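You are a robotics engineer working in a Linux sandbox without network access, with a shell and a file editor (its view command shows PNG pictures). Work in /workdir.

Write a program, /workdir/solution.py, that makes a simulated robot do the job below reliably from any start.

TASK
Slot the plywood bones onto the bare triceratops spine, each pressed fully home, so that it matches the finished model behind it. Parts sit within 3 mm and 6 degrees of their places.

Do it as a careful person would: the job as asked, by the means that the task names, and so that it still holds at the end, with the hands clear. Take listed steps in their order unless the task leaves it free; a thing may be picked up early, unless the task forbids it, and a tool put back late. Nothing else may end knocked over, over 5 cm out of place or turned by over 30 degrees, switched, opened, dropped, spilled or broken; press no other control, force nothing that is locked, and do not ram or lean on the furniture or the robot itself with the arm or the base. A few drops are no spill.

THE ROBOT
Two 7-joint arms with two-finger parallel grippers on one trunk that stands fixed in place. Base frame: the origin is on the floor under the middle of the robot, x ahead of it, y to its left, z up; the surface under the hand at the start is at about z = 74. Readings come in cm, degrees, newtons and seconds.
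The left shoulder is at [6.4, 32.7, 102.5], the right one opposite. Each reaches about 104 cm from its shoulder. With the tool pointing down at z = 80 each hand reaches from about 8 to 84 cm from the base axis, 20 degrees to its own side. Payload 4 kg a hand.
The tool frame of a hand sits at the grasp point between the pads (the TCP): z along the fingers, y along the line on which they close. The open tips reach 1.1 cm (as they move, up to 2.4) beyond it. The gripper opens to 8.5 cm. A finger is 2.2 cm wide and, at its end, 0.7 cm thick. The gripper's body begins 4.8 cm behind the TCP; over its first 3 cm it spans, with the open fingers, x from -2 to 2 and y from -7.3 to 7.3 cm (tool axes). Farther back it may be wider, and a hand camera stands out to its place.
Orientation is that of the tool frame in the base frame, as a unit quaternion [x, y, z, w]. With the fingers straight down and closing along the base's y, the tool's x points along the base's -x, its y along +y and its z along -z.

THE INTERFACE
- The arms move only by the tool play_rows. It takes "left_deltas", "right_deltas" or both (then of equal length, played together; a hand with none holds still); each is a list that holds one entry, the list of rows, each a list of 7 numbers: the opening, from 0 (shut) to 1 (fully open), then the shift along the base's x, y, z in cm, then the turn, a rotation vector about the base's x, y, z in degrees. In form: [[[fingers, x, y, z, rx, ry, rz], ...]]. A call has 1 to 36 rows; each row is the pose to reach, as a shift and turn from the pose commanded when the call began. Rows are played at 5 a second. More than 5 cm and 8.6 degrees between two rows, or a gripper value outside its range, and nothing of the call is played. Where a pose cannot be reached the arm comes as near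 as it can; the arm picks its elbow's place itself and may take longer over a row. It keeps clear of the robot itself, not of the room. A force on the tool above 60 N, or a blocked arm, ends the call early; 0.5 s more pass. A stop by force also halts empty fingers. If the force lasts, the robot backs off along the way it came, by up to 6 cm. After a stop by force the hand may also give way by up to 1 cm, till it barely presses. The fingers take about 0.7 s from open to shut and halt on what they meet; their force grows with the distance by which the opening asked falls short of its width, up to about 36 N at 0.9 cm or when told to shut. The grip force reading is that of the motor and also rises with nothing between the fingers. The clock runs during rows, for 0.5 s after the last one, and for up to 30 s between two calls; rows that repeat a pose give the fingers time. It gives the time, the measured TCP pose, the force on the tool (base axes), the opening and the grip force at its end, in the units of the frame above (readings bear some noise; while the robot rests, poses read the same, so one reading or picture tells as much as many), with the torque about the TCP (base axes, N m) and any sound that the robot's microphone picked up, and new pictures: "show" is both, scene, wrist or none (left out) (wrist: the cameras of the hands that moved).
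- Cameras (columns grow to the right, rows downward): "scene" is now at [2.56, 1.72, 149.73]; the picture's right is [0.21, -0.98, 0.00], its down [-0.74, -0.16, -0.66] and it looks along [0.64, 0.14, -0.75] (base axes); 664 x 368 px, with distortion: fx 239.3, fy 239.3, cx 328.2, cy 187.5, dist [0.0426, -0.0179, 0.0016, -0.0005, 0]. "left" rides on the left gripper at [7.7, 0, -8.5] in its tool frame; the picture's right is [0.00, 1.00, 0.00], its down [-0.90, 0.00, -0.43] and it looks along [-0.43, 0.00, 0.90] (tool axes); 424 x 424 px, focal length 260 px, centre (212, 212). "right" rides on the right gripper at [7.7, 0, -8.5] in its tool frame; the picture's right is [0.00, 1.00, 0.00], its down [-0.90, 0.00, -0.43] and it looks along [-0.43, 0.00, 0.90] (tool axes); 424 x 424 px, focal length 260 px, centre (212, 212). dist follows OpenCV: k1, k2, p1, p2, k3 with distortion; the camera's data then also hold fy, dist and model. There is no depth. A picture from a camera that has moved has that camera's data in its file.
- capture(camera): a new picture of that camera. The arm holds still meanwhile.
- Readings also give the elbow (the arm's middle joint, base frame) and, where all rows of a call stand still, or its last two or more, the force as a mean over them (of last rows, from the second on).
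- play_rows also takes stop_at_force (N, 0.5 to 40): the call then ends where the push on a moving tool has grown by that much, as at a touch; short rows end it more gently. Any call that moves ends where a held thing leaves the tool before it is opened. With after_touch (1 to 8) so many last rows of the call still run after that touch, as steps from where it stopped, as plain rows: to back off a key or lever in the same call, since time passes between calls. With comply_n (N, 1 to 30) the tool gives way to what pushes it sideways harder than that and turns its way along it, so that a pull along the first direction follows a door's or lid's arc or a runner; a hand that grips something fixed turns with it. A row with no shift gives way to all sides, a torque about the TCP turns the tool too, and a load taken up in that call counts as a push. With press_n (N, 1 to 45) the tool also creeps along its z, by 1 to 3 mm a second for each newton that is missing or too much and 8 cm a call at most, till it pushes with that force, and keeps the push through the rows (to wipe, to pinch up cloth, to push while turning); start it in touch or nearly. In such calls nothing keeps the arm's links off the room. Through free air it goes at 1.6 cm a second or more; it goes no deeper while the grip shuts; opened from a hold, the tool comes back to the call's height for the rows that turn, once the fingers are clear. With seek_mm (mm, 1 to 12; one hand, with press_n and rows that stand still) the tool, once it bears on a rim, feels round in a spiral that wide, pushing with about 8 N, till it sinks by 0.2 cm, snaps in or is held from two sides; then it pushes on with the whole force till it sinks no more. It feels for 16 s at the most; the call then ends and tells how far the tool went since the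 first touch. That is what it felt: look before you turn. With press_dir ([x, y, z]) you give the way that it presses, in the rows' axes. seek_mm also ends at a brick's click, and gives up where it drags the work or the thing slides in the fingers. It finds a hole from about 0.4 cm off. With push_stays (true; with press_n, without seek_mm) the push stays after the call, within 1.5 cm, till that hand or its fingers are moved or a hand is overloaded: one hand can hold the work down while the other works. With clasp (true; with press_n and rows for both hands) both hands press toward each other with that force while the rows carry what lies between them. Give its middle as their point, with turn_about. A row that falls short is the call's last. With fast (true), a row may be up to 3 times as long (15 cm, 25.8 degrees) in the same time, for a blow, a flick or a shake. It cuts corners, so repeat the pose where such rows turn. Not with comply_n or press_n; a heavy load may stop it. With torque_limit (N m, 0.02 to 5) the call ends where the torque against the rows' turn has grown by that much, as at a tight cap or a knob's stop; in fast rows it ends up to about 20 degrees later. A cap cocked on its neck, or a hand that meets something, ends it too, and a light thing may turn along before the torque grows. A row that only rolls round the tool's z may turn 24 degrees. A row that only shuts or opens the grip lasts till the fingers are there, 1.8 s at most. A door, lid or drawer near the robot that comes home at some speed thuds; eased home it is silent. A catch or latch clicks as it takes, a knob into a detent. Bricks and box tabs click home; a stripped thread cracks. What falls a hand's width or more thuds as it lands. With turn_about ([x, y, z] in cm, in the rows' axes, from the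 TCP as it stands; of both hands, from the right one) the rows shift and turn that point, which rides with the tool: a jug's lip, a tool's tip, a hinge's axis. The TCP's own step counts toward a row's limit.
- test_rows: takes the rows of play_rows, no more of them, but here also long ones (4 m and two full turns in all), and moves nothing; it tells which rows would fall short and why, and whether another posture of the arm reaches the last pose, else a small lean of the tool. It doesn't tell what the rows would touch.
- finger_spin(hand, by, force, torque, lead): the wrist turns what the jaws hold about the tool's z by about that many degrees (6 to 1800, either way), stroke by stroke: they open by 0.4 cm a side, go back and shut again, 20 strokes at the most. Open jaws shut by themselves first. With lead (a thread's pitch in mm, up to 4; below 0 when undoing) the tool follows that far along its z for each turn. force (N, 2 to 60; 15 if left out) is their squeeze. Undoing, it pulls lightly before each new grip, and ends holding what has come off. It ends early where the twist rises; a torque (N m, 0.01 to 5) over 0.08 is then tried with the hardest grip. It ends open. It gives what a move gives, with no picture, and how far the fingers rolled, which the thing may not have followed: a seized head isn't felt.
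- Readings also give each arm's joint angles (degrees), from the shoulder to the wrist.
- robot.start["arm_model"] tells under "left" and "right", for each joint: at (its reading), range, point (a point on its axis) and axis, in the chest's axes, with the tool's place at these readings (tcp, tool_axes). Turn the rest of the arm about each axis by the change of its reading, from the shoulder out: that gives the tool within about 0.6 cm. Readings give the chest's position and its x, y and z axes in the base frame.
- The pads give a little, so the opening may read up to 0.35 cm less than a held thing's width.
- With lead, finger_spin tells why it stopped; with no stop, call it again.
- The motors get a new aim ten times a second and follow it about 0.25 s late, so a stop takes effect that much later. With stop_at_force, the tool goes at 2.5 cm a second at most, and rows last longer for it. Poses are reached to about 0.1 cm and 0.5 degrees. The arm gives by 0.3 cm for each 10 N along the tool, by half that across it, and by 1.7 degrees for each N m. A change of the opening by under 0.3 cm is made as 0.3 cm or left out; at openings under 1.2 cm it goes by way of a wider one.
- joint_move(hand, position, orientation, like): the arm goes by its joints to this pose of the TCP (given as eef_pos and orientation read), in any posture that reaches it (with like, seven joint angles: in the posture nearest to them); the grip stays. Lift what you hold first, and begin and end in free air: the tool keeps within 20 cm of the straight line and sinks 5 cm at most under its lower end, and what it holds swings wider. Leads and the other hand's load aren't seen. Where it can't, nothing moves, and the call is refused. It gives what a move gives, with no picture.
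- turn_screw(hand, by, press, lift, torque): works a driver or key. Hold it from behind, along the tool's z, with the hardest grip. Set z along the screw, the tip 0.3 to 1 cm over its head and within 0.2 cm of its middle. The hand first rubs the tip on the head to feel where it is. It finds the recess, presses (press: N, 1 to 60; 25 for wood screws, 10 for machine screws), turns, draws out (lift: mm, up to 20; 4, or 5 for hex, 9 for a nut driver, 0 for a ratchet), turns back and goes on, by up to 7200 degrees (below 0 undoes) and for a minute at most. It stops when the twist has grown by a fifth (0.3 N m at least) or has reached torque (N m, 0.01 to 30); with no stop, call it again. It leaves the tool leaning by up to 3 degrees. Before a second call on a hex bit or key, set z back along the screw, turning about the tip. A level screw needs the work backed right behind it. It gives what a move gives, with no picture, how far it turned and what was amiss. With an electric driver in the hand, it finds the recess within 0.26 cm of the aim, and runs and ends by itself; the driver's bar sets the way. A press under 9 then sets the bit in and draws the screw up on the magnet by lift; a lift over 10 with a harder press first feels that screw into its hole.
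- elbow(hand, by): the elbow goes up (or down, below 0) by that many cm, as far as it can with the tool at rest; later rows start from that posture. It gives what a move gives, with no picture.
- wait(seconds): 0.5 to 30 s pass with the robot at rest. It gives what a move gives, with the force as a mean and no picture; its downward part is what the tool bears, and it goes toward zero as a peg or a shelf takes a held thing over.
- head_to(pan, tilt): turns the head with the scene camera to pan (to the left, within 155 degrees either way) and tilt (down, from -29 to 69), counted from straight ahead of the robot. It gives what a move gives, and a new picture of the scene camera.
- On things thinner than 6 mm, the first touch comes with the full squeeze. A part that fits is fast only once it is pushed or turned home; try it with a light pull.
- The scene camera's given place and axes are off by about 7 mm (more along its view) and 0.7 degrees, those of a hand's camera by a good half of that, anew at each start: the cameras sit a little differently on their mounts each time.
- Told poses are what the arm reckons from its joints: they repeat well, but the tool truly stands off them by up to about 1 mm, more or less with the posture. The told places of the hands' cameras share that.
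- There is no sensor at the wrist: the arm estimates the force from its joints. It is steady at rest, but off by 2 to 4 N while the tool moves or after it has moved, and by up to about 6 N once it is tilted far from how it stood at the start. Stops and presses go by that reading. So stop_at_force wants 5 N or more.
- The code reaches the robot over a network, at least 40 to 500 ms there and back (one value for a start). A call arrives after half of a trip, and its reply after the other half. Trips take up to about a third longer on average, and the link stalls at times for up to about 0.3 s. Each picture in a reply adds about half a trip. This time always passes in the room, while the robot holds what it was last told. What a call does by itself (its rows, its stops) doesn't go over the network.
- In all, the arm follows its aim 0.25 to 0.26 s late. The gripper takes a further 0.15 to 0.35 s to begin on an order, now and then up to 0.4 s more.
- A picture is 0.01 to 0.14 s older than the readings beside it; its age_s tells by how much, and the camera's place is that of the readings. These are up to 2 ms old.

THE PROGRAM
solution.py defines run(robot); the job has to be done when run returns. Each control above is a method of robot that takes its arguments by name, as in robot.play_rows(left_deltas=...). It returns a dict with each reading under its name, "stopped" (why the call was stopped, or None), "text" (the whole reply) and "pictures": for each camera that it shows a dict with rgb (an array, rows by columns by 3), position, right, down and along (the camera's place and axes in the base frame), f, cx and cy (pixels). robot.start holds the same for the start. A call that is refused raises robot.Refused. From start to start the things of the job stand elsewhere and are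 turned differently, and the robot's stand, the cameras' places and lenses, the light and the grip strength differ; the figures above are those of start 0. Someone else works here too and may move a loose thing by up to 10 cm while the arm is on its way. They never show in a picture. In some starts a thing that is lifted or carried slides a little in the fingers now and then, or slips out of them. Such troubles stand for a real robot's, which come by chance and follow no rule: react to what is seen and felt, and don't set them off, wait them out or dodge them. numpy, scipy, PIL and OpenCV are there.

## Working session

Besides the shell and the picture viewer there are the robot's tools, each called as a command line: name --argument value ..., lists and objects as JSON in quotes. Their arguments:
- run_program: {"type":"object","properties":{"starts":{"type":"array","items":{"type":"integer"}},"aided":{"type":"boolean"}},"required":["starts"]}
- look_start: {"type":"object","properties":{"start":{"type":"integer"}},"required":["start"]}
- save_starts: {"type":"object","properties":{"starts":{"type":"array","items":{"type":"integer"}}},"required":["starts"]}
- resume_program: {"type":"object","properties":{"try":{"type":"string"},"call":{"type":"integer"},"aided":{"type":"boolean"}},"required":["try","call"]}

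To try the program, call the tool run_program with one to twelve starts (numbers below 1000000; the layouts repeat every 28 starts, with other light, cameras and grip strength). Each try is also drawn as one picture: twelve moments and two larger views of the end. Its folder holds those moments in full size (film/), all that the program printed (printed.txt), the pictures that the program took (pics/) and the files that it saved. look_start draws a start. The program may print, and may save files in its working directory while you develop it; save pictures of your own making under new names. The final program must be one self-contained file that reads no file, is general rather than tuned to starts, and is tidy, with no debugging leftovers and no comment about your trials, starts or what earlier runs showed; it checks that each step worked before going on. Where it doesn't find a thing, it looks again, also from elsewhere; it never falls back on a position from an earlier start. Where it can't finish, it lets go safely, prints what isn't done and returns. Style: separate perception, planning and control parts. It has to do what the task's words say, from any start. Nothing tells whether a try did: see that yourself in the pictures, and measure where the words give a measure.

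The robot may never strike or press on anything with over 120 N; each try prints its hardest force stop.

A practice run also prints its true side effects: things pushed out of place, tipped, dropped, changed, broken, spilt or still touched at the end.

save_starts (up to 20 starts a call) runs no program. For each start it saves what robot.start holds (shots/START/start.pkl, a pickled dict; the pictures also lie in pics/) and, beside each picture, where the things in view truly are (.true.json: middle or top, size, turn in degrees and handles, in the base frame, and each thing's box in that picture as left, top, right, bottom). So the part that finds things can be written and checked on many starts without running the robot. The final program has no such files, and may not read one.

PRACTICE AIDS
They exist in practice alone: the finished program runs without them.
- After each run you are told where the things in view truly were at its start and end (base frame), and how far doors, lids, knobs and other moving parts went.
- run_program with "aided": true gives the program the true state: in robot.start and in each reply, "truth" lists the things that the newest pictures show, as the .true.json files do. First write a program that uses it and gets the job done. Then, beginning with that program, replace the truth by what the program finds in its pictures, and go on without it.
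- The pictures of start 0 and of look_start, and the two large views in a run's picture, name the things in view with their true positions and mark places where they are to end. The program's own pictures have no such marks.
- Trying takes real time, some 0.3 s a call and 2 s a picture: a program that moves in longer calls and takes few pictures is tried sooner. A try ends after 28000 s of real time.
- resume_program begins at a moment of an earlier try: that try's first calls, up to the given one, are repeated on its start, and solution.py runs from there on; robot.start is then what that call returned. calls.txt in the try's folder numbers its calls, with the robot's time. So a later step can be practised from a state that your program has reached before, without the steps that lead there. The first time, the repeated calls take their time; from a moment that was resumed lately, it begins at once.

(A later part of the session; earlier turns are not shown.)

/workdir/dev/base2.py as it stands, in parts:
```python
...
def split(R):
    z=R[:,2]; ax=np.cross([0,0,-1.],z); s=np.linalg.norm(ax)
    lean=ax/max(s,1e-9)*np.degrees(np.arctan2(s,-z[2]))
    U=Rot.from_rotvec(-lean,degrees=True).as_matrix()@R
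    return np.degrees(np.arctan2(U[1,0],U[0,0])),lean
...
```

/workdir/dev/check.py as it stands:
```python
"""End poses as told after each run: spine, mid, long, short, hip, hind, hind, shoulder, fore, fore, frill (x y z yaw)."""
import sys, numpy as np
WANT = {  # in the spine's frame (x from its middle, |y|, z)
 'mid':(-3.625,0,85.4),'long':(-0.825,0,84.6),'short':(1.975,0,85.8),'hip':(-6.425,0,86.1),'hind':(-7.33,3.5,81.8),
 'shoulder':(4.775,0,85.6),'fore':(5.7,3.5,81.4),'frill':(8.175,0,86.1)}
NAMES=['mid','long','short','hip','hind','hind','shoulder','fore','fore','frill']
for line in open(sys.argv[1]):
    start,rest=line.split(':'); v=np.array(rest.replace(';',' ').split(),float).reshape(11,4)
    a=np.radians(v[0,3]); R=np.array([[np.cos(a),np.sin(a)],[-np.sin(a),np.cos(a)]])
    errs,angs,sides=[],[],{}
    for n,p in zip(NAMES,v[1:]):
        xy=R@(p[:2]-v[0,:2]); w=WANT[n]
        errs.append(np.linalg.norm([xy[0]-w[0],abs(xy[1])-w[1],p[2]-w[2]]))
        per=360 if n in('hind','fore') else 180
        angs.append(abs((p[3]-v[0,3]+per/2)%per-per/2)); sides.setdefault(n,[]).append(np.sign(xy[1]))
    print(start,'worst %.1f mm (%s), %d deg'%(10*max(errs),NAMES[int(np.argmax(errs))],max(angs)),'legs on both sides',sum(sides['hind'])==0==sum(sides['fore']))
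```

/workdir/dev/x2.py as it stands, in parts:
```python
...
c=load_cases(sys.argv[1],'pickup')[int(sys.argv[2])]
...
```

```bash
cd /workdir && cat > dev/end035.txt <<'E'
1051: 61.6 -7.6 80.8 -76; 60.7 -4.2 85.4 -76; 61.4 -6.9 84.6 -76; 62.1 -9.6 85.8 104; 60.0 -1.5 86.1 -76; 63.2 0.2 81.8 -77; 56.4 -1.5 81.8 -76; 62.8 -12.3 85.6 -75; 59.7 -14.1 81.4 -75; 66.5 -12.4 81.4 -75; 63.7 -15.6 86.1 104
1094: 59.0 -4.0 80.8 -178; 62.6 -3.8 85.4 2; 59.8 -3.9 84.6 2; 57.0 -4.0 85.8 2; 65.4 -3.7 86.1 2; 66.1 -0.2 81.8 -178; 66.4 -7.2 81.8 -178; 54.2 -4.1 85.6 2; 53.1 -0.7 81.4 -177; 53.4 -7.7 81.4 -178; 50.8 -4.3 86.1 2
1091: 65.3 1.5 80.8 35; 62.4 -0.6 85.4 -144; 64.7 1.0 84.6 -145; 67.0 2.6 85.8 -145; 60.1 -2.2 86.1 -145; 61.4 -5.6 81.8 36; 57.4 0.2 81.8 35; 69.3 4.3 85.6 -145; 72.1 2.0 81.4 36; 68.0 7.7 81.4 35; 72.0 6.2 86.1 -144
1045: 66.8 2.1 80.8 -94; 67.0 5.6 85.4 -94; 66.8 2.8 84.6 -94; 66.6 0.0 85.8 -94; 67.2 8.4 86.1 -94; 70.8 9.0 81.8 -94; 63.8 9.5 81.8 -94; 66.4 -2.8 85.6 -94; 69.9 -4.0 81.4 -94; 62.9 -3.5 81.4 -94; 66.2 -6.2 86.1 -94
1066: 59.0 -4.0 80.8 -178; 62.6 -3.8 85.4 2; 59.8 -4.0 84.6 2; 57.0 -4.0 85.8 2; 65.4 -3.7 86.1 2; 66.1 -0.2 81.8 -178; 66.4 -7.2 81.8 -178; 54.2 -4.2 85.6 2; 53.1 -0.7 81.4 -178; 53.4 -7.7 81.4 -178; 50.8 -4.3 86.1 2
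1070: 58.1 5.7 80.8 -105; 59.1 9.2 85.4 75; 58.3 6.5 84.6 75; 57.6 3.8 85.8 75; 59.8 11.9 86.1 75; 63.4 11.8 81.8 -105; 56.6 13.6 81.8 -105; 56.9 1.0 85.6 75; 60.0 -0.8 81.4 -105; 53.3 1.0 81.4 -104; 56.0 -2.2 86.1 75
1078: 67.1 -2.6 80.8 -87; 66.9 1.0 85.4 94; 67.0 -1.8 84.6 -87; 67.2 -4.6 85.8 93; 66.7 3.8 86.1 -87; 70.1 4.9 81.8 -87; 63.2 4.4 81.8 -87; 67.4 -7.4 85.6 93; 70.9 -8.1 81.4 -86; 63.9 -8.6 81.4 -87; 67.6 -10.8 86.1 94
1010: 59.0 -4.0 80.8 -178; 62.6 -3.8 85.4 2; 59.8 -3.9 84.6 2; 57.0 -4.0 85.8 2; 65.4 -3.7 86.1 2; 66.1 -0.2 81.8 -178; 66.4 -7.2 81.8 -178; 54.2 -4.2 85.6 2; 53.1 -0.7 81.4 -178; 53.4 -7.7 81.4 -178; 50.8 -4.3 86.1 2
1052: 59.7 -12.2 80.8 156; 63.0 -13.7 85.4 156; 60.4 -12.5 84.6 -24; 57.9 -11.4 85.8 -24; 65.5 -14.8 86.1 156; 64.9 -18.4 81.8 156; 67.7 -12.0 81.8 156; 55.3 -10.2 85.6 156; 53.0 -13.0 81.4 155; 55.9 -6.6 81.4 156; 52.2 -8.8 86.1 155
1013: 50.4 17.3 80.8 157; 53.7 16.0 85.4 157; 51.1 17.1 84.6 157; 48.5 18.1 85.8 157; 56.3 14.9 86.1 157; 58.4 17.8 81.8 158; 55.7 11.3 81.8 157; 46.0 19.2 85.6 157; 46.4 22.8 81.4 157; 43.7 16.4 81.4 157; 42.8 20.5 86.1 157
1048: 51.2 2.2 80.8 -135; 53.7 4.7 85.4 -135; 51.7 2.7 84.6 -135; 49.8 0.8 85.8 -135; 55.7 6.7 86.1 -136; 58.8 4.8 81.8 -135; 53.9 9.8 81.8 -135; 47.8 -1.2 85.6 -135; 49.5 -4.4 81.4 -135; 44.6 0.6 81.4 -135; 45.3 -3.6 86.1 -135
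1036: 64.2 10.5 80.8 -164; 67.6 11.4 85.4 16; 64.9 10.7 84.6 16; 62.2 9.9 85.8 16; 70.3 12.2 86.1 16; 70.2 15.8 81.8 -164; 72.1 9.1 81.8 -165; 59.5 9.2 85.6 16; 57.6 12.3 81.4 -164; 59.5 5.5 81.4 -164; 56.2 8.2 86.1 15
E
python3 dev/check.py dev/end035.txt; for d in runs/035*; do echo $d $(cat $d/printed.txt); done
python3 - <<'E'
import cv2,glob,numpy as np
ims=[]
for d in sorted(glob.glob('/workdir/runs/035*')):
    im=cv2.imread(d+'/film.png'); c=im[410:590,960:1280]; c=cv2.resize(c[20:150,60:260],None,fx=2,fy=2,interpolation=cv2.INTER_CUBIC)
    cv2.putText(c,d.split('start')[1],(5,20),0,.7,(0,0,255),2); ims.append(c)
cv2.imwrite('/workdir/v/o.png',np.vstack([np.hstack(ims[i:i+4]) for i in (0,4,8)]))
E
```

```text
1051 worst 1.7 mm (fore), 1 deg legs on both sides True
1094 worst 1.1 mm (hind), 1 deg legs on both sides True
1091 worst 1.6 mm (fore), 1 deg legs on both sides True
1045 worst 1.7 mm (fore), 0 deg legs on both sides True
1066 worst 1.1 mm (hind), 0 deg legs on both sides True
1070 worst 1.1 mm (fore), 1 deg legs on both sides True
1078 worst 1.4 mm (hind), 1 deg legs on both sides True
1010 worst 1.1 mm (hind), 0 deg legs on both sides True
1052 worst 1.2 mm (hind), 1 deg legs on both sides True
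1013 worst 1.8 mm (hind), 1 deg legs on both sides True
1048 worst 1.7 mm (fore), 1 deg legs on both sides True
1036 worst 2.0 mm (fore), 1 deg legs on both sides True
runs/035_start1010
runs/035_start1013
runs/035_start1036
runs/035_start1045
runs/035_start1048
runs/035_start1051 short rib: the grasp does not suit its seat
runs/035_start1052
runs/035_start1066
runs/035_start1070
runs/035_start1078 long rib: the grasp does not suit its seat
runs/035_start1091
runs/035_start1094 hip bone: the piece slipped out of the left hand
```

View /workdir/v/o.png

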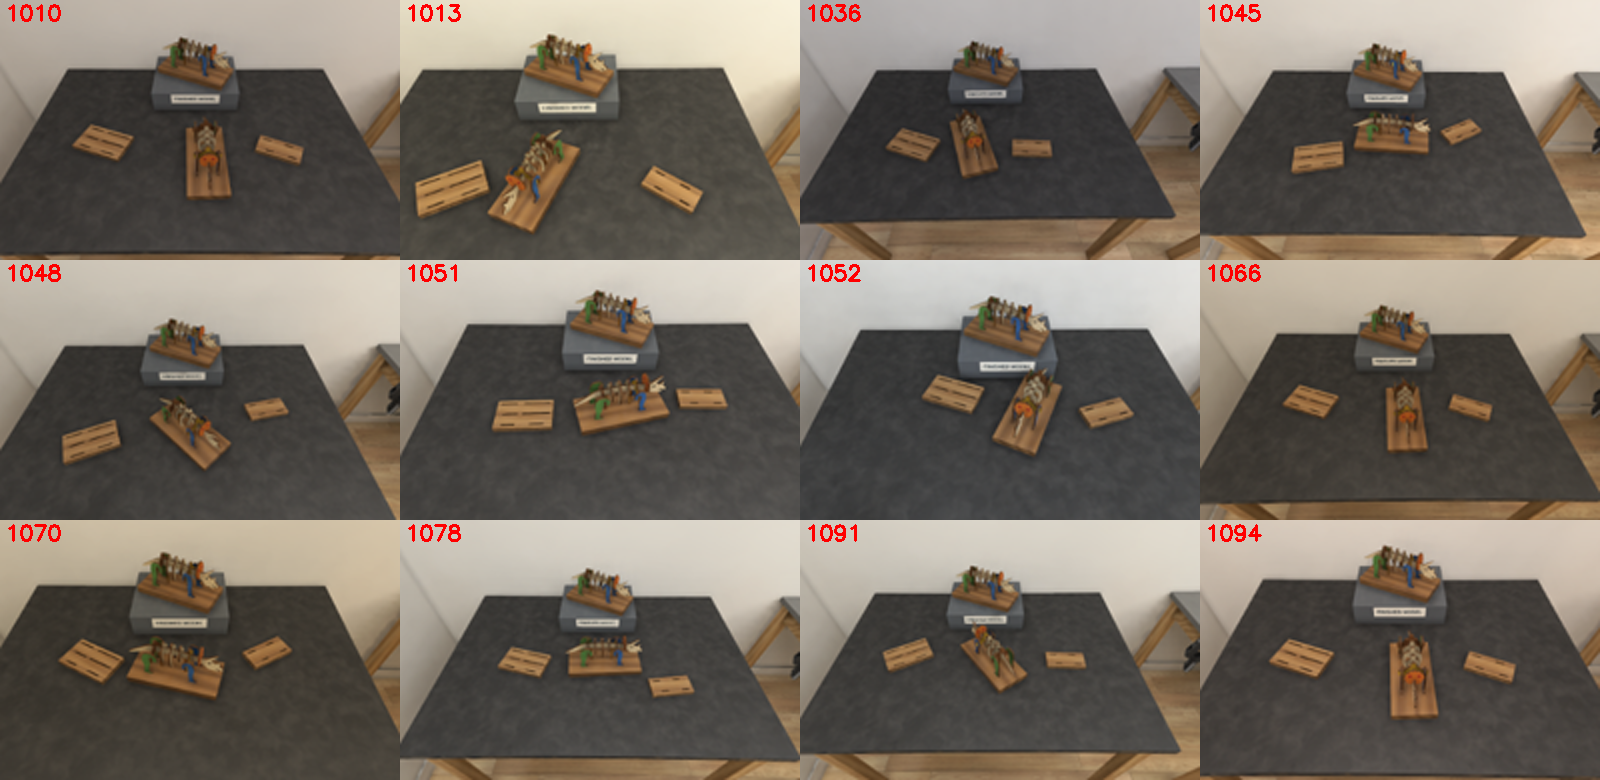

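View /workdir/runs/035_start1094/film.png

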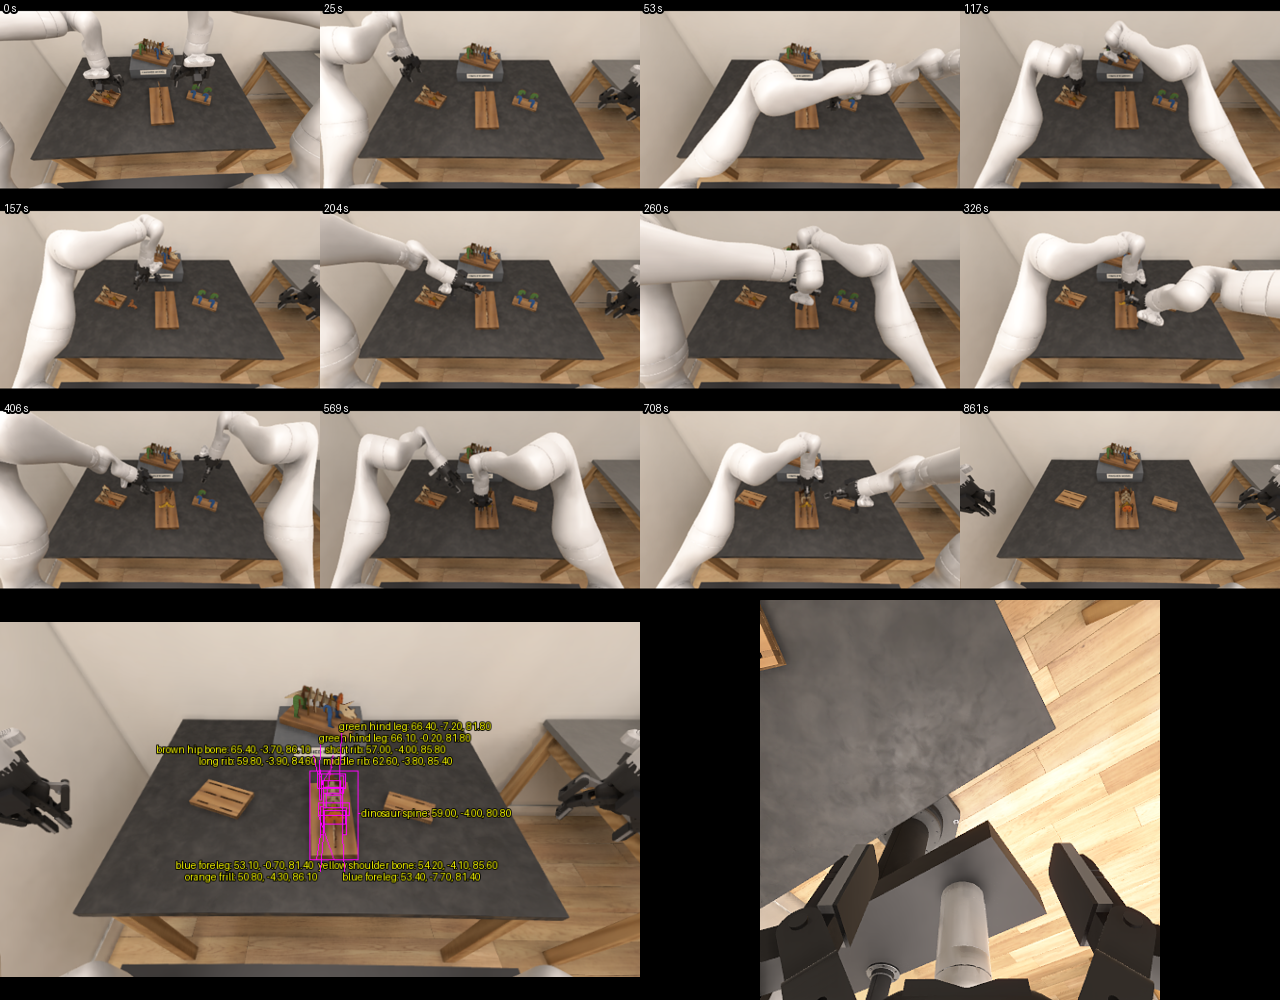

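run_program --starts '[1012,167,171,172,173,175,176,178,179,181,185,186]'

```text
start 1012: the program ran to its end; ended at 689 s after 251 calls; force stops 0; side effects: none; picture: runs/036_start1012/film.png
truly, at the start (base frame, cm): dinosaur spine middle [64.6, -10.3, 80.8], turned 12.0 degrees; middle rib middle [55.8, 24.3, 78.1], turned 140.0 degrees; long rib middle [59.6, 22.1, 78.9], turned 140.0 degrees; short rib middle [52.4, 27.1, 77.4], turned 140.0 degrees; brown hip bone middle [53.6, 14.8, 77.3], turned 140.0 degrees; green hind leg middle [60.4, -31.5, 79.6], turned -82.0 degrees; green hind leg middle [61.5, -39.4, 79.6], turned -82.0 degrees; yellow shoulder bone middle [50.2, 17.6, 77.3], turned 140.0 degrees; blue foreleg middle [55.4, -32.2, 79.3], turned -82.0 degrees; blue foreleg middle [56.6, -40.1, 79.3], turned -82.0 degrees; orange frill middle [46.5, 20.0, 77.7], turned 140.0 degrees; bone holder middle [52.7, 20.6, 74.9], turned -130.0 degrees; leg holder middle [58.5, -35.8, 74.9], turned -82.0 degrees
truly, at the end (base frame, cm): dinosaur spine middle [64.6, -10.3, 80.8], turned 12.0 degrees; middle rib middle [61.2, -11.1, 85.4], turned 12.0 degrees; long rib middle [63.9, -10.5, 84.6], turned 12.0 degrees; short rib middle [66.7, -9.9, 85.8], turned -168.0 degrees; brown hip bone middle [58.4, -11.6, 86.1], turned 12.0 degrees; green hind leg middle [58.3, -15.2, 81.8], turned 11.0 degrees; green hind leg middle [56.9, -8.4, 81.8], turned 11.0 degrees; yellow shoulder bone middle [69.4, -9.3, 85.6], turned -169.0 degrees; blue foreleg middle [71.0, -12.6, 81.4], turned 12.0 degrees; blue foreleg middle [69.6, -5.7, 81.4], turned 12.0 degrees; orange frill middle [72.7, -8.6, 86.1], turned 12.0 degrees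; leg holder middle [58.4, -35.8, 74.9], turned -82.0 degrees

start 167: the program ran to its end; ended at 690 s after 255 calls; force stops 0; side effects: none; picture: runs/036_start167/film.png
truly, at the start (base frame, cm): dinosaur spine middle [68.5, 3.4, 80.8], turned 35.0 degrees; middle rib middle [67.1, 42.8, 78.1], turned -152.0 degrees; long rib middle [70.7, 45.5, 78.9], turned -152.0 degrees; short rib middle [63.2, 40.7, 77.4], turned -152.0 degrees; brown hip bone middle [75.1, 37.1, 77.3], turned -152.0 degrees; green hind leg middle [68.5, -25.9, 79.6], turned -93.0 degrees; green hind leg middle [68.1, -33.9, 79.6], turned -93.0 degrees; yellow shoulder bone middle [71.2, 35.0, 77.3], turned -152.0 degrees; blue foreleg middle [63.5, -25.7, 79.3], turned -93.0 degrees; blue foreleg middle [63.1, -33.7, 79.3], turned -93.0 degrees; orange frill middle [67.6, 32.5, 77.7], turned -152.0 degrees; bone holder middle [69.4, 38.6, 74.9], turned -62.0 degrees; leg holder middle [65.8, -29.8, 74.9], turned -93.0 degrees
truly, at the end (base frame, cm): dinosaur spine middle [65.2, 1.4, 80.8], turned 35.0 degrees; middle rib middle [62.3, -0.6, 85.4], turned -145.0 degrees; long rib middle [64.6, 1.0, 84.6], turned -145.0 degrees; short rib middle [66.9, 2.6, 85.8], turned -144.0 degrees; brown hip bone middle [60.0, -2.2, 86.1], turned -145.0 degrees; green hind leg middle [61.3, -5.6, 81.8], turned 35.0 degrees; green hind leg middle [57.3, 0.2, 81.8], turned 35.0 degrees; yellow shoulder bone middle [69.2, 4.2, 85.6], turned -145.0 degrees; blue foreleg middle [72.0, 1.9, 81.4], turned 35.0 degrees; blue foreleg middle [67.9, 7.6, 81.4], turned 35.0 degrees; orange frill middle [72.0, 6.2, 86.1], turned -145.0 degrees

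start 171: the program ran to its end; ended at 674 s after 244 calls; force stops 0; side effects: none; picture: runs/036_start171/film.png
truly, at the start (base frame, cm): dinosaur spine middle [61.2, -5.6, 80.8], turned -64.0 degrees; middle rib middle [59.6, 28.3, 78.1], turned -171.0 degrees; long rib middle [63.8, 29.7, 78.9], turned -171.0 degrees; short rib middle [55.3, 27.6, 77.4], turned -171.0 degrees; brown hip bone middle [65.3, 20.3, 77.3], turned -171.0 degrees; green hind leg middle [57.6, -32.8, 79.6], turned -101.0 degrees; green hind leg middle [56.1, -40.6, 79.6], turned -101.0 degrees; yellow shoulder bone middle [60.9, 19.6, 77.3], turned -171.0 degrees; blue foreleg middle [52.7, -31.8, 79.3], turned -101.0 degrees; blue foreleg middle [51.2, -39.7, 79.3], turned -101.0 degrees; orange frill middle [56.7, 18.5, 77.7], turned -171.0 degrees; bone holder middle [60.3, 23.6, 74.9], turned -81.0 degrees; leg holder middle [54.4, -36.2, 74.9], turned -101.0 degrees; finished model middle [90.8, -5.9, 90.6], turned -116.0 degrees
truly, at the end (base frame, cm): dinosaur spine middle [61.2, -5.7, 80.8], turned -64.0 degrees; middle rib middle [59.7, -2.5, 85.4], turned -63.0 degrees; long rib middle [60.9, -5.0, 84.6], turned -64.0 degrees; short rib middle [62.2, -7.5, 85.8], turned -63.0 degrees; brown hip bone middle [58.4, 0.0, 86.1], turned -64.0 degrees; green hind leg middle [54.9, -0.7, 81.8], turned -63.0 degrees; green hind leg middle [61.2, 2.4, 81.8], turned -64.0 degrees; yellow shoulder bone middle [63.4, -10.0, 85.6], turned -63.0 degrees; blue foreleg middle [60.7, -12.4, 81.4], turned -63.0 degrees; blue foreleg middle [66.9, -9.3, 81.4], turned -63.0 degrees; orange frill middle [64.9, -13.1, 86.1], turned 117.0 degrees; leg holder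 middle [54.3, -36.2, 74.9], turned -101.0 degrees

start 172: the program ran to its end; ended at 624 s after 250 calls; force stops 0; side effects: none; picture: runs/036_start172/film.png
truly, at the start (base frame, cm): dinosaur spine middle [64.6, -10.3, 80.8], turned 12.0 degrees; middle rib middle [55.8, 24.4, 78.1], turned 140.0 degrees; long rib middle [59.6, 22.1, 78.9], turned 140.0 degrees; short rib middle [52.4, 27.1, 77.4], turned 140.0 degrees; brown hip bone middle [53.6, 14.8, 77.3], turned 140.0 degrees; green hind leg middle [60.4, -31.5, 79.6], turned -82.0 degrees; green hind leg middle [61.5, -39.4, 79.6], turned -82.0 degrees; yellow shoulder bone middle [50.2, 17.6, 77.3], turned 140.0 degrees; blue foreleg middle [55.5, -32.2, 79.3], turned -82.0 degrees; blue foreleg middle [56.6, -40.1, 79.3], turned -82.0 degrees; orange frill middle [46.5, 20.0, 77.7], turned 140.0 degrees; leg holder middle [58.5, -35.8, 74.9], turned -82.0 degrees; bone holder middle [52.7, 20.6, 74.9], turned -130.0 degrees
truly, at the end (base frame, cm): dinosaur spine middle [64.6, -10.3, 80.8], turned 12.0 degrees; middle rib middle [61.2, -11.1, 85.4], turned 12.0 degrees; long rib middle [63.9, -10.5, 84.6], turned 12.0 degrees; short rib middle [66.7, -9.9, 85.8], turned -168.0 degrees; brown hip bone middle [58.4, -11.6, 86.1], turned 11.0 degrees; green hind leg middle [58.3, -15.2, 81.8], turned 11.0 degrees; green hind leg middle [56.9, -8.4, 81.8], turned 11.0 degrees; yellow shoulder bone middle [69.4, -9.3, 85.6], turned -168.0 degrees; blue foreleg middle [71.0, -12.5, 81.4], turned 12.0 degrees; blue foreleg middle [69.6, -5.7, 81.4], turned 12.0 degrees; orange frill middle [72.7, -8.6, 86.1], turned 12.0 degrees; leg holder middle [58.3, -35.8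, 74.9], turned -82.0 degrees

start 173: the program ran to its end; ended at 581 s after 239 calls; force stops 0; side effects: none; picture: runs/036_start173/film.png
truly, at the start (base frame, cm): dinosaur spine middle [50.4, 17.3, 80.8], turned 157.0 degrees; middle rib middle [46.1, 46.9, 78.1], turned -154.0 degrees; long rib middle [49.8, 49.4, 78.9], turned -154.0 degrees; short rib middle [42.1, 44.9, 77.4], turned -154.0 degrees; brown hip bone middle [53.9, 40.9, 77.3], turned -154.0 degrees; green hind leg middle [51.4, -20.4, 79.6], turned -125.0 degrees; green hind leg middle [46.8, -27.0, 79.6], turned -125.0 degrees; yellow shoulder bone middle [49.9, 38.9, 77.3], turned -154.0 degrees; blue foreleg middle [47.3, -17.5, 79.3], turned -125.0 degrees; blue foreleg middle [42.8, -24.1, 79.3], turned -125.0 degrees; orange frill middle [46.2, 36.6, 77.7], turned -154.0 degrees; bone holder middle [48.2, 42.5, 74.9], turned -64.0 degrees; leg holder middle [47.1, -22.2, 74.9], turned -125.0 degrees
truly, at the end (base frame, cm): dinosaur spine middle [50.4, 17.3, 80.8], turned 157.0 degrees; middle rib middle [53.7, 16.0, 85.4], turned 158.0 degrees; long rib middle [51.1, 17.1, 84.6], turned 157.0 degrees; short rib middle [48.5, 18.1, 85.8], turned 158.0 degrees; brown hip bone middle [56.3, 14.9, 86.1], turned 157.0 degrees; green hind leg middle [58.4, 17.8, 81.8], turned 158.0 degrees; green hind leg middle [55.7, 11.3, 81.8], turned 157.0 degrees; yellow shoulder bone middle [46.0, 19.2, 85.6], turned 158.0 degrees; blue foreleg middle [46.4, 22.8, 81.4], turned 158.0 degrees; blue foreleg middle [43.8, 16.3, 81.4], turned 158.0 degrees; orange frill middle [42.8, 20.5, 86.1], turned 157.0 degrees; bone holder middle [48.1, 42.5, 74.9], turned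 -64.0 degrees; leg holder middle [47.1, -22.2, 74.9], turned -125.0 degrees

start 175: the program ran to its end; ended at 782 s after 289 calls; force stops 0; side effects: none; picture: runs/036_start175/film.png
truly, at the start (base frame, cm): dinosaur spine middle [63.2, -2.4, 80.8], turned 39.0 degrees; middle rib middle [68.1, 34.8, 78.1], turned 173.0 degrees; long rib middle [72.6, 35.0, 78.9], turned 173.0 degrees; short rib middle [63.8, 35.3, 77.4], turned 173.0 degrees; brown hip bone middle [71.4, 25.5, 77.3], turned 173.0 degrees; green hind leg middle [72.6, -29.3, 79.6], turned -91.0 degrees; green hind leg middle [72.4, -37.3, 79.6], turned -91.0 degrees; yellow shoulder bone middle [67.1, 26.0, 77.3], turned 173.0 degrees; blue foreleg middle [67.6, -29.2, 79.3], turned -91.0 degrees; blue foreleg middle [67.4, -37.2, 79.3], turned -91.0 degrees; orange frill middle [62.6, 26.1, 77.7], turned 173.0 degrees; bone holder middle [67.5, 30.0, 74.9], turned -97.0 degrees; leg holder middle [70.0, -33.2, 74.9], turned -91.0 degrees
truly, at the end (base frame, cm): dinosaur spine middle [63.3, -2.4, 80.8], turned 39.0 degrees; middle rib middle [60.5, -4.7, 85.4], turned 39.0 degrees; long rib middle [62.7, -2.9, 84.6], turned 39.0 degrees; short rib middle [64.8, -1.1, 85.8], turned 39.0 degrees; brown hip bone middle [58.3, -6.4, 86.1], turned -141.0 degrees; green hind leg middle [59.8, -9.7, 81.8], turned 39.0 degrees; green hind leg middle [55.4, -4.2, 81.8], turned 39.0 degrees; yellow shoulder bone middle [67.0, 0.6, 85.6], turned 39.0 degrees; blue foreleg middle [70.0, -1.5, 81.4], turned 39.0 degrees; blue foreleg middle [65.6, 3.9, 81.4], turned 39.0 degrees; orange frill middle [69.7, 2.8, 86.1], turned -141.0 degrees
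long rib: the piece slipped out of the left hand

start 176: the program ran to its end; ended at 634 s after 242 calls; force stops 0; side effects: none; picture: runs/036_start176/film.png
truly, at the start (base frame, cm): dinosaur spine middle [55.7, -0.7, 80.8], turned -159.0 degrees; middle rib middle [61.0, 33.8, 78.1], turned 170.0 degrees; long rib middle [65.5, 33.8, 78.9], turned 170.0 degrees; short rib middle [56.7, 34.5, 77.4], turned 170.0 degrees; brown hip bone middle [63.9, 24.4, 77.3], turned 170.0 degrees; green hind leg middle [70.4, -19.0, 79.6], turned -86.0 degrees; green hind leg middle [71.0, -26.9, 79.6], turned -86.0 degrees; yellow shoulder bone middle [59.6, 25.1, 77.3], turned 170.0 degrees; blue foreleg middle [65.4, -19.3, 79.3], turned -86.0 degrees; blue foreleg middle [66.0, -27.3, 79.3], turned -86.0 degrees; orange frill middle [55.2, 25.4, 77.7], turned 170.0 degrees; bone holder middle [60.2, 29.1, 74.9], turned -100.0 degrees; leg holder middle [68.2, -23.1, 74.9], turned -86.0 degrees; finished model middle [90.5, -0.2, 90.6], turned -115.0 degrees
truly, at the end (base frame, cm): dinosaur spine middle [55.7, -0.7, 80.8], turned -159.0 degrees; middle rib middle [59.0, 0.6, 85.4], turned 21.0 degrees; long rib middle [56.4, -0.4, 84.6], turned -159.0 degrees; short rib middle [53.8, -1.4, 85.8], turned 21.0 degrees; brown hip bone middle [61.6, 1.6, 86.1], turned -159.0 degrees; green hind leg middle [61.2, 5.2, 81.8], turned -159.0 degrees; green hind leg middle [63.7, -1.4, 81.8], turned -159.0 degrees; yellow shoulder bone middle [51.2, -2.4, 85.6], turned -159.0 degrees; blue foreleg middle [49.0, 0.5, 81.4], turned -158.0 degrees; blue foreleg middle [51.6, -6.0, 81.4], turned -159.0 degrees; orange frill middle [48.0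, -3.6, 86.1], turned -159.0 degrees

start 178: the program ran to its end; ended at 773 s after 269 calls; force stops 0; side effects: none; picture: runs/036_start178/film.png
truly, at the start (base frame, cm): dinosaur spine middle [70.2, -2.0, 80.8], turned -135.0 degrees; middle rib middle [74.3, 34.8, 78.1], turned -178.0 degrees; long rib middle [78.6, 35.6, 78.9], turned -178.0 degrees; short rib middle [69.9, 34.6, 77.4], turned -178.0 degrees; brown hip bone middle [79.0, 26.1, 77.3], turned -178.0 degrees; green hind leg middle [62.4, -29.4, 79.6], turned -52.0 degrees; green hind leg middle [67.3, -35.7, 79.6], turned -52.0 degrees; yellow shoulder bone middle [74.6, 26.0, 77.3], turned -178.0 degrees; blue foreleg middle [58.4, -32.4, 79.3], turned -52.0 degrees; blue foreleg middle [63.3, -38.8, 79.3], turned -52.0 degrees; orange frill middle [70.2, 25.3, 77.7], turned -178.0 degrees; leg holder middle [62.8, -34.1, 74.9], turned -52.0 degrees
truly, at the end (base frame, cm): dinosaur spine middle [66.2, -2.1, 80.8], turned -136.0 degrees; middle rib middle [68.7, 0.4, 85.4], turned -136.0 degrees; long rib middle [66.7, -1.6, 84.6], turned 44.0 degrees; short rib middle [64.7, -3.5, 85.8], turned -136.0 degrees; brown hip bone middle [70.8, 2.3, 86.1], turned -136.0 degrees; green hind leg middle [73.8, 0.4, 81.8], turned -136.0 degrees; green hind leg middle [69.0, 5.4, 81.8], turned -136.0 degrees; yellow shoulder bone middle [62.7, -5.4, 85.6], turned -136.0 degrees; blue foreleg middle [64.4, -8.6, 81.4], turned -136.0 degrees; blue foreleg middle [59.6, -3.6, 81.4], turned -136.0 degrees; orange frill middle [60.2, -7.8, 86.1], turned -136.0 degrees; leg holder middle [62.8, -34.1, 74.9], turned -52.0 degrees

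start 179: the program ran to its end; ended at 626 s after 251 calls; force stops 0; side effects: none; picture: runs/036_start179/film.png
truly, at the start (base frame, cm): dinosaur spine middle [64.5, 8.9, 80.8], turned -109.0 degrees; middle rib middle [62.6, 47.6, 78.1], turned 154.0 degrees; long rib middle [66.8, 46.2, 78.9], turned 154.0 degrees; short rib middle [58.6, 49.5, 77.4], turned 154.0 degrees; brown hip bone middle [62.6, 37.7, 77.3], turned 154.0 degrees; green hind leg middle [59.2, -16.8, 79.6], turned -93.0 degrees; green hind leg middle [58.8, -24.8, 79.6], turned -93.0 degrees; yellow shoulder bone middle [58.7, 39.7, 77.3], turned 154.0 degrees; blue foreleg middle [54.2, -16.6, 79.3], turned -93.0 degrees; blue foreleg middle [53.8, -24.6, 79.3], turned -93.0 degrees; orange frill middle [54.5, 41.2, 77.7], turned 154.0 degrees; bone holder middle [60.5, 43.2, 74.9], turned -116.0 degrees; leg holder middle [56.5, -20.7, 74.9], turned -93.0 degrees
truly, at the end (base frame, cm): dinosaur spine middle [64.5, 8.9, 80.8], turned -109.0 degrees; middle rib middle [65.7, 12.3, 85.4], turned 71.0 degrees; long rib middle [64.8, 9.6, 84.6], turned 71.0 degrees; short rib middle [63.8, 7.0, 85.8], turned 71.0 degrees; brown hip bone middle [66.6, 14.9, 86.1], turned 71.0 degrees; green hind leg middle [70.2, 14.6, 81.8], turned -109.0 degrees; green hind leg middle [63.6, 16.9, 81.8], turned -109.0 degrees; yellow shoulder bone middle [62.9, 4.3, 85.6], turned 71.0 degrees; blue foreleg middle [59.3, 4.6, 81.4], turned -109.0 degrees; blue foreleg middle [65.9, 2.3, 81.4], turned -109.0 degrees; orange frill middle [61.8, 1.1, 86.1], turned 71.0 degrees; bone holder middle [60.4, 43.2, 74.9], turned -116.0 degrees

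start 181: the program ran to its end; ended at 831 s after 283 calls; force stops 0; side effects: none; picture: runs/036_start181/film.png
truly, at the start (base frame, cm): dinosaur spine middle [64.3, -0.3, 80.8], turned -104.0 degrees; middle rib middle [69.3, 34.0, 78.1], turned 175.0 degrees; long rib middle [73.8, 34.4, 78.9], turned 175.0 degrees; short rib middle [64.9, 34.4, 77.4], turned 175.0 degrees; brown hip bone middle [73.0, 24.9, 77.3], turned 175.0 degrees; green hind leg middle [55.8, -24.1, 79.6], turned -91.0 degrees; green hind leg middle [55.7, -32.1, 79.6], turned -91.0 degrees; yellow shoulder bone middle [68.6, 25.3, 77.3], turned 175.0 degrees; blue foreleg middle [50.8, -24.1, 79.3], turned -91.0 degrees; blue foreleg middle [50.7, -32.1, 79.3], turned -91.0 degrees; orange frill middle [64.2, 25.1, 77.7], turned 175.0 degrees; leg holder middle [53.3, -28.1, 74.9], turned -91.0 degrees; bone holder middle [68.9, 29.2, 74.9], turned -95.0 degrees
truly, at the end (base frame, cm): dinosaur spine middle [64.3, -0.3, 80.8], turned -104.0 degrees; middle rib middle [65.1, 3.1, 85.4], turned 76.0 degrees; long rib middle [64.5, 0.4, 84.6], turned 77.0 degrees; short rib middle [63.8, -2.3, 85.8], turned 77.0 degrees; brown hip bone middle [65.8, 5.8, 86.1], turned -103.0 degrees; green hind leg middle [69.4, 5.9, 81.8], turned -103.0 degrees; green hind leg middle [62.6, 7.5, 81.8], turned -103.0 degrees; yellow shoulder bone middle [63.2, -5.0, 85.6], turned -104.0 degrees; blue foreleg middle [59.5, -5.2, 81.4], turned -103.0 degrees; blue foreleg middle [66.3, -6.8, 81.4], turned -104.0 degrees; orange frill middle [62.4, -8.4, 86.1], turned -104.0 degrees; leg holder middle [53.3, -28.1, 74.9], turned -91.0 degrees
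hind leg: it has not snapped home

start 185: the program ran to its end; ended at 582 s after 237 calls; force stops 0; side effects: none; picture: runs/036_start185/film.png
truly, at the start (base frame, cm): dinosaur spine middle [51.6, -4.2, 80.8], turned -26.0 degrees; middle rib middle [54.2, 37.0, 78.1], turned -170.0 degrees; long rib middle [58.4, 38.5, 78.9], turned -170.0 degrees; short rib middle [49.8, 36.2, 77.4], turned -170.0 degrees; brown hip bone middle [60.1, 29.1, 77.3], turned -170.0 degrees; green hind leg middle [56.3, -32.3, 79.6], turned -120.0 degrees; green hind leg middle [52.2, -39.2, 79.6], turned -120.0 degrees; yellow shoulder bone middle [55.7, 28.4, 77.3], turned -170.0 degrees; blue foreleg middle [52.0, -29.8, 79.3], turned -120.0 degrees; blue foreleg middle [47.9, -36.7, 79.3], turned -120.0 degrees; orange frill middle [51.5, 27.1, 77.7], turned -170.0 degrees; bone holder middle [55.0, 32.3, 74.9], turned -80.0 degrees; leg holder middle [52.1, -34.5, 74.9], turned -120.0 degrees
truly, at the end (base frame, cm): dinosaur spine middle [51.7, -4.2, 80.8], turned -26.0 degrees; middle rib middle [48.5, -2.7, 85.4], turned 155.0 degrees; long rib middle [51.0, -3.9, 84.6], turned -25.0 degrees; short rib middle [53.5, -5.1, 85.8], turned 154.0 degrees; brown hip bone middle [45.9, -1.5, 86.1], turned 154.0 degrees; green hind leg middle [43.6, -4.3, 81.8], turned -26.0 degrees; green hind leg middle [46.7, 2.0, 81.8], turned -26.0 degrees; yellow shoulder bone middle [56.0, -6.3, 85.6], turned 154.0 degrees; blue foreleg middle [55.4, -9.9, 81.4], turned -25.0 degrees; blue foreleg middle [58.4, -3.6, 81.4], turned -25.0 degrees; orange frill middle [59.1, -7.8, 86.1], turned 154.0 degrees; leg holder middle [52.0, -34.4, 74.9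], turned -120.0 degrees; bone holder middle [55.0, 32.3, 74.9], turned -80.0 degrees

start 186: the program ran to its end; ended at 622 s after 242 calls; force stops 0; side effects: none; picture: runs/036_start186/film.png
truly, at the start (base frame, cm): dinosaur spine middle [57.2, -15.2, 80.8], turned -155.0 degrees; middle rib middle [60.2, 17.8, 78.1], turned -153.0 degrees; long rib middle [63.8, 20.5, 78.9], turned -153.0 degrees; short rib middle [56.3, 15.8, 77.4], turned -153.0 degrees; brown hip bone middle [68.2, 12.0, 77.3], turned -153.0 degrees; green hind leg middle [64.7, -37.5, 79.6], turned -117.0 degrees; green hind leg middle [61.0, -44.6, 79.6], turned -117.0 degrees; yellow shoulder bone middle [64.3, 10.0, 77.3], turned -153.0 degrees; blue foreleg middle [60.2, -35.2, 79.3], turned -117.0 degrees; blue foreleg middle [56.6, -42.3, 79.3], turned -117.0 degrees; orange frill middle [60.6, 7.5, 77.7], turned -153.0 degrees; bone holder middle [62.4, 13.6, 74.9], turned -63.0 degrees; leg holder middle [60.6, -39.8, 74.9], turned -117.0 degrees
truly, at the end (base frame, cm): dinosaur spine middle [57.2, -15.2, 80.8], turned -155.0 degrees; middle rib middle [60.4, -13.7, 85.4], turned -155.0 degrees; long rib middle [57.9, -14.9, 84.6], turned -155.0 degrees; short rib middle [55.3, -16.1, 85.8], turned -155.0 degrees; brown hip bone middle [62.9, -12.5, 86.1], turned -155.0 degrees; green hind leg middle [62.2, -9.0, 81.8], turned -155.0 degrees; green hind leg middle [65.2, -15.3, 81.8], turned -155.0 degrees; yellow shoulder bone middle [52.8, -17.2, 85.6], turned -155.0 degrees; blue foreleg middle [50.5, -14.5, 81.4], turned -155.0 degrees; blue foreleg middle [53.4, -20.8, 81.4], turned -155.0 degrees; orange frill middle [49.7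, -18.7, 86.1], turned -155.0 degrees; leg holder middle [60.5, -39.8, 74.9], turned -118.0 degrees
```

```bash
cd /workdir && cat > dev/end036.txt <<'E'
1012: 64.6 -10.3 80.8 12; 61.2 -11.1 85.4 12; 63.9 -10.5 84.6 12; 66.7 -9.9 85.8 -168; 58.4 -11.6 86.1 12; 58.3 -15.2 81.8 11; 56.9 -8.4 81.8 11; 69.4 -9.3 85.6 -169; 71.0 -12.6 81.4 12; 69.6 -5.7 81.4 12; 72.7 -8.6 86.1 12
167: 65.2 1.4 80.8 35; 62.3 -0.6 85.4 -145; 64.6 1.0 84.6 -145; 66.9 2.6 85.8 -144; 60.0 -2.2 86.1 -145; 61.3 -5.6 81.8 35; 57.3 0.2 81.8 35; 69.2 4.2 85.6 -145; 72.0 1.9 81.4 35; 67.9 7.6 81.4 35; 72.0 6.2 86.1 -145
171: 61.2 -5.7 80.8 -64; 59.7 -2.5 85.4 -63; 60.9 -5.0 84.6 -64; 62.2 -7.5 85.8 -63; 58.4 0.0 86.1 -64; 54.9 -0.7 81.8 -63; 61.2 2.4 81.8 -64; 63.4 -10.0 85.6 -63; 60.7 -12.4 81.4 -63; 66.9 -9.3 81.4 -63; 64.9 -13.1 86.1 117
172: 64.6 -10.3 80.8 12; 61.2 -11.1 85.4 12; 63.9 -10.5 84.6 12; 66.7 -9.9 85.8 -168; 58.4 -11.6 86.1 11; 58.3 -15.2 81.8 11; 56.9 -8.4 81.8 11; 69.4 -9.3 85.6 -168; 71.0 -12.5 81.4 12; 69.6 -5.7 81.4 12; 72.7 -8.6 86.1 12
173: 50.4 17.3 80.8 157; 53.7 16.0 85.4 158; 51.1 17.1 84.6 157; 48.5 18.1 85.8 158; 56.3 14.9 86.1 157; 58.4 17.8 81.8 158; 55.7 11.3 81.8 157; 46.0 19.2 85.6 158; 46.4 22.8 81.4 158; 43.8 16.3 81.4 158; 42.8 20.5 86.1 157
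175: 63.3 -2.4 80.8 39; 60.5 -4.7 85.4 39; 62.7 -2.9 84.6 39; 64.8 -1.1 85.8 39; 58.3 -6.4 86.1 -141; 59.8 -9.7 81.8 39; 55.4 -4.2 81.8 39; 67.0 0.6 85.6 39; 70.0 -1.5 81.4 39; 65.6 3.9 81.4 39; 69.7 2.8 86.1 -141
176: 55.7 -0.7 80.8 -159; 59.0 0.6 85.4 21; 56.4 -0.4 84.6 -159; 53.8 -1.4 85.8 21; 61.6 1.6 86.1 -159; 61.2 5.2 81.8 -159; 63.7 -1.4 81.8 -159; 51.2 -2.4 85.6 -159; 49.0 0.5 81.4 -158; 51.6 -6.0 81.4 -159; 48.0 -3.6 86.1 -159
178: 66.2 -2.1 80.8 -136; 68.7 0.4 85.4 -136; 66.7 -1.6 84.6 44; 64.7 -3.5 85.8 -136; 70.8 2.3 86.1 -136; 73.8 0.4 81.8 -136; 69.0 5.4 81.8 -136; 62.7 -5.4 85.6 -136; 64.4 -8.6 81.4 -136; 59.6 -3.6 81.4 -136; 60.2 -7.8 86.1 -136
179: 64.5 8.9 80.8 -109; 65.7 12.3 85.4 71; 64.8 9.6 84.6 71; 63.8 7.0 85.8 71; 66.6 14.9 86.1 71; 70.2 14.6 81.8 -109; 63.6 16.9 81.8 -109; 62.9 4.3 85.6 71; 59.3 4.6 81.4 -109; 65.9 2.3 81.4 -109; 61.8 1.1 86.1 71
181: 64.3 -0.3 80.8 -104; 65.1 3.1 85.4 76; 64.5 0.4 84.6 77; 63.8 -2.3 85.8 77; 65.8 5.8 86.1 -103; 69.4 5.9 81.8 -103; 62.6 7.5 81.8 -103; 63.2 -5.0 85.6 -104; 59.5 -5.2 81.4 -103; 66.3 -6.8 81.4 -104; 62.4 -8.4 86.1 -104
185: 51.7 -4.2 80.8 -26; 48.5 -2.7 85.4 155; 51.0 -3.9 84.6 -25; 53.5 -5.1 85.8 154; 45.9 -1.5 86.1 154; 43.6 -4.3 81.8 -26; 46.7 2.0 81.8 -26; 56.0 -6.3 85.6 154; 55.4 -9.9 81.4 -25; 58.4 -3.6 81.4 -25; 59.1 -7.8 86.1 154
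186: 57.2 -15.2 80.8 -155; 60.4 -13.7 85.4 -155; 57.9 -14.9 84.6 -155; 55.3 -16.1 85.8 -155; 62.9 -12.5 86.1 -155; 62.2 -9.0 81.8 -155; 65.2 -15.3 81.8 -155; 52.8 -17.2 85.6 -155; 50.5 -14.5 81.4 -155; 53.4 -20.8 81.4 -155; 49.7 -18.7 86.1 -155
E
python3 dev/check.py dev/end036.txt; head -5 runs/036_start181/calls.txt; grep -n -i "snap\|click" runs/036_start181/calls.txt | head -20; ls runs/036_start181
```

```text
1012 worst 2.0 mm (hind), 1 deg legs on both sides True
167 worst 1.8 mm (hind), 1 deg legs on both sides True
171 worst 1.5 mm (fore), 1 deg legs on both sides True
172 worst 2.0 mm (hind), 1 deg legs on both sides True
173 worst 1.8 mm (hind), 1 deg legs on both sides True
175 worst 0.9 mm (hind), 0 deg legs on both sides True
176 worst 1.3 mm (fore), 1 deg legs on both sides True
178 worst 1.3 mm (fore), 0 deg legs on both sides True
179 worst 1.0 mm (shoulder), 0 deg legs on both sides True
181 worst 2.2 mm (fore), 1 deg legs on both sides True
185 worst 1.7 mm (hind), 1 deg legs on both sides True
186 worst 1.8 mm (hind), 0 deg legs on both sides True
1 1.4 s play_rows
2 10.4 s joint_move
3 18.6 s joint_move
4 20.0 s head_to
5 24.7 s play_rows
calls.txt
film
film.png
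pics
printed.txt
solution.py
```

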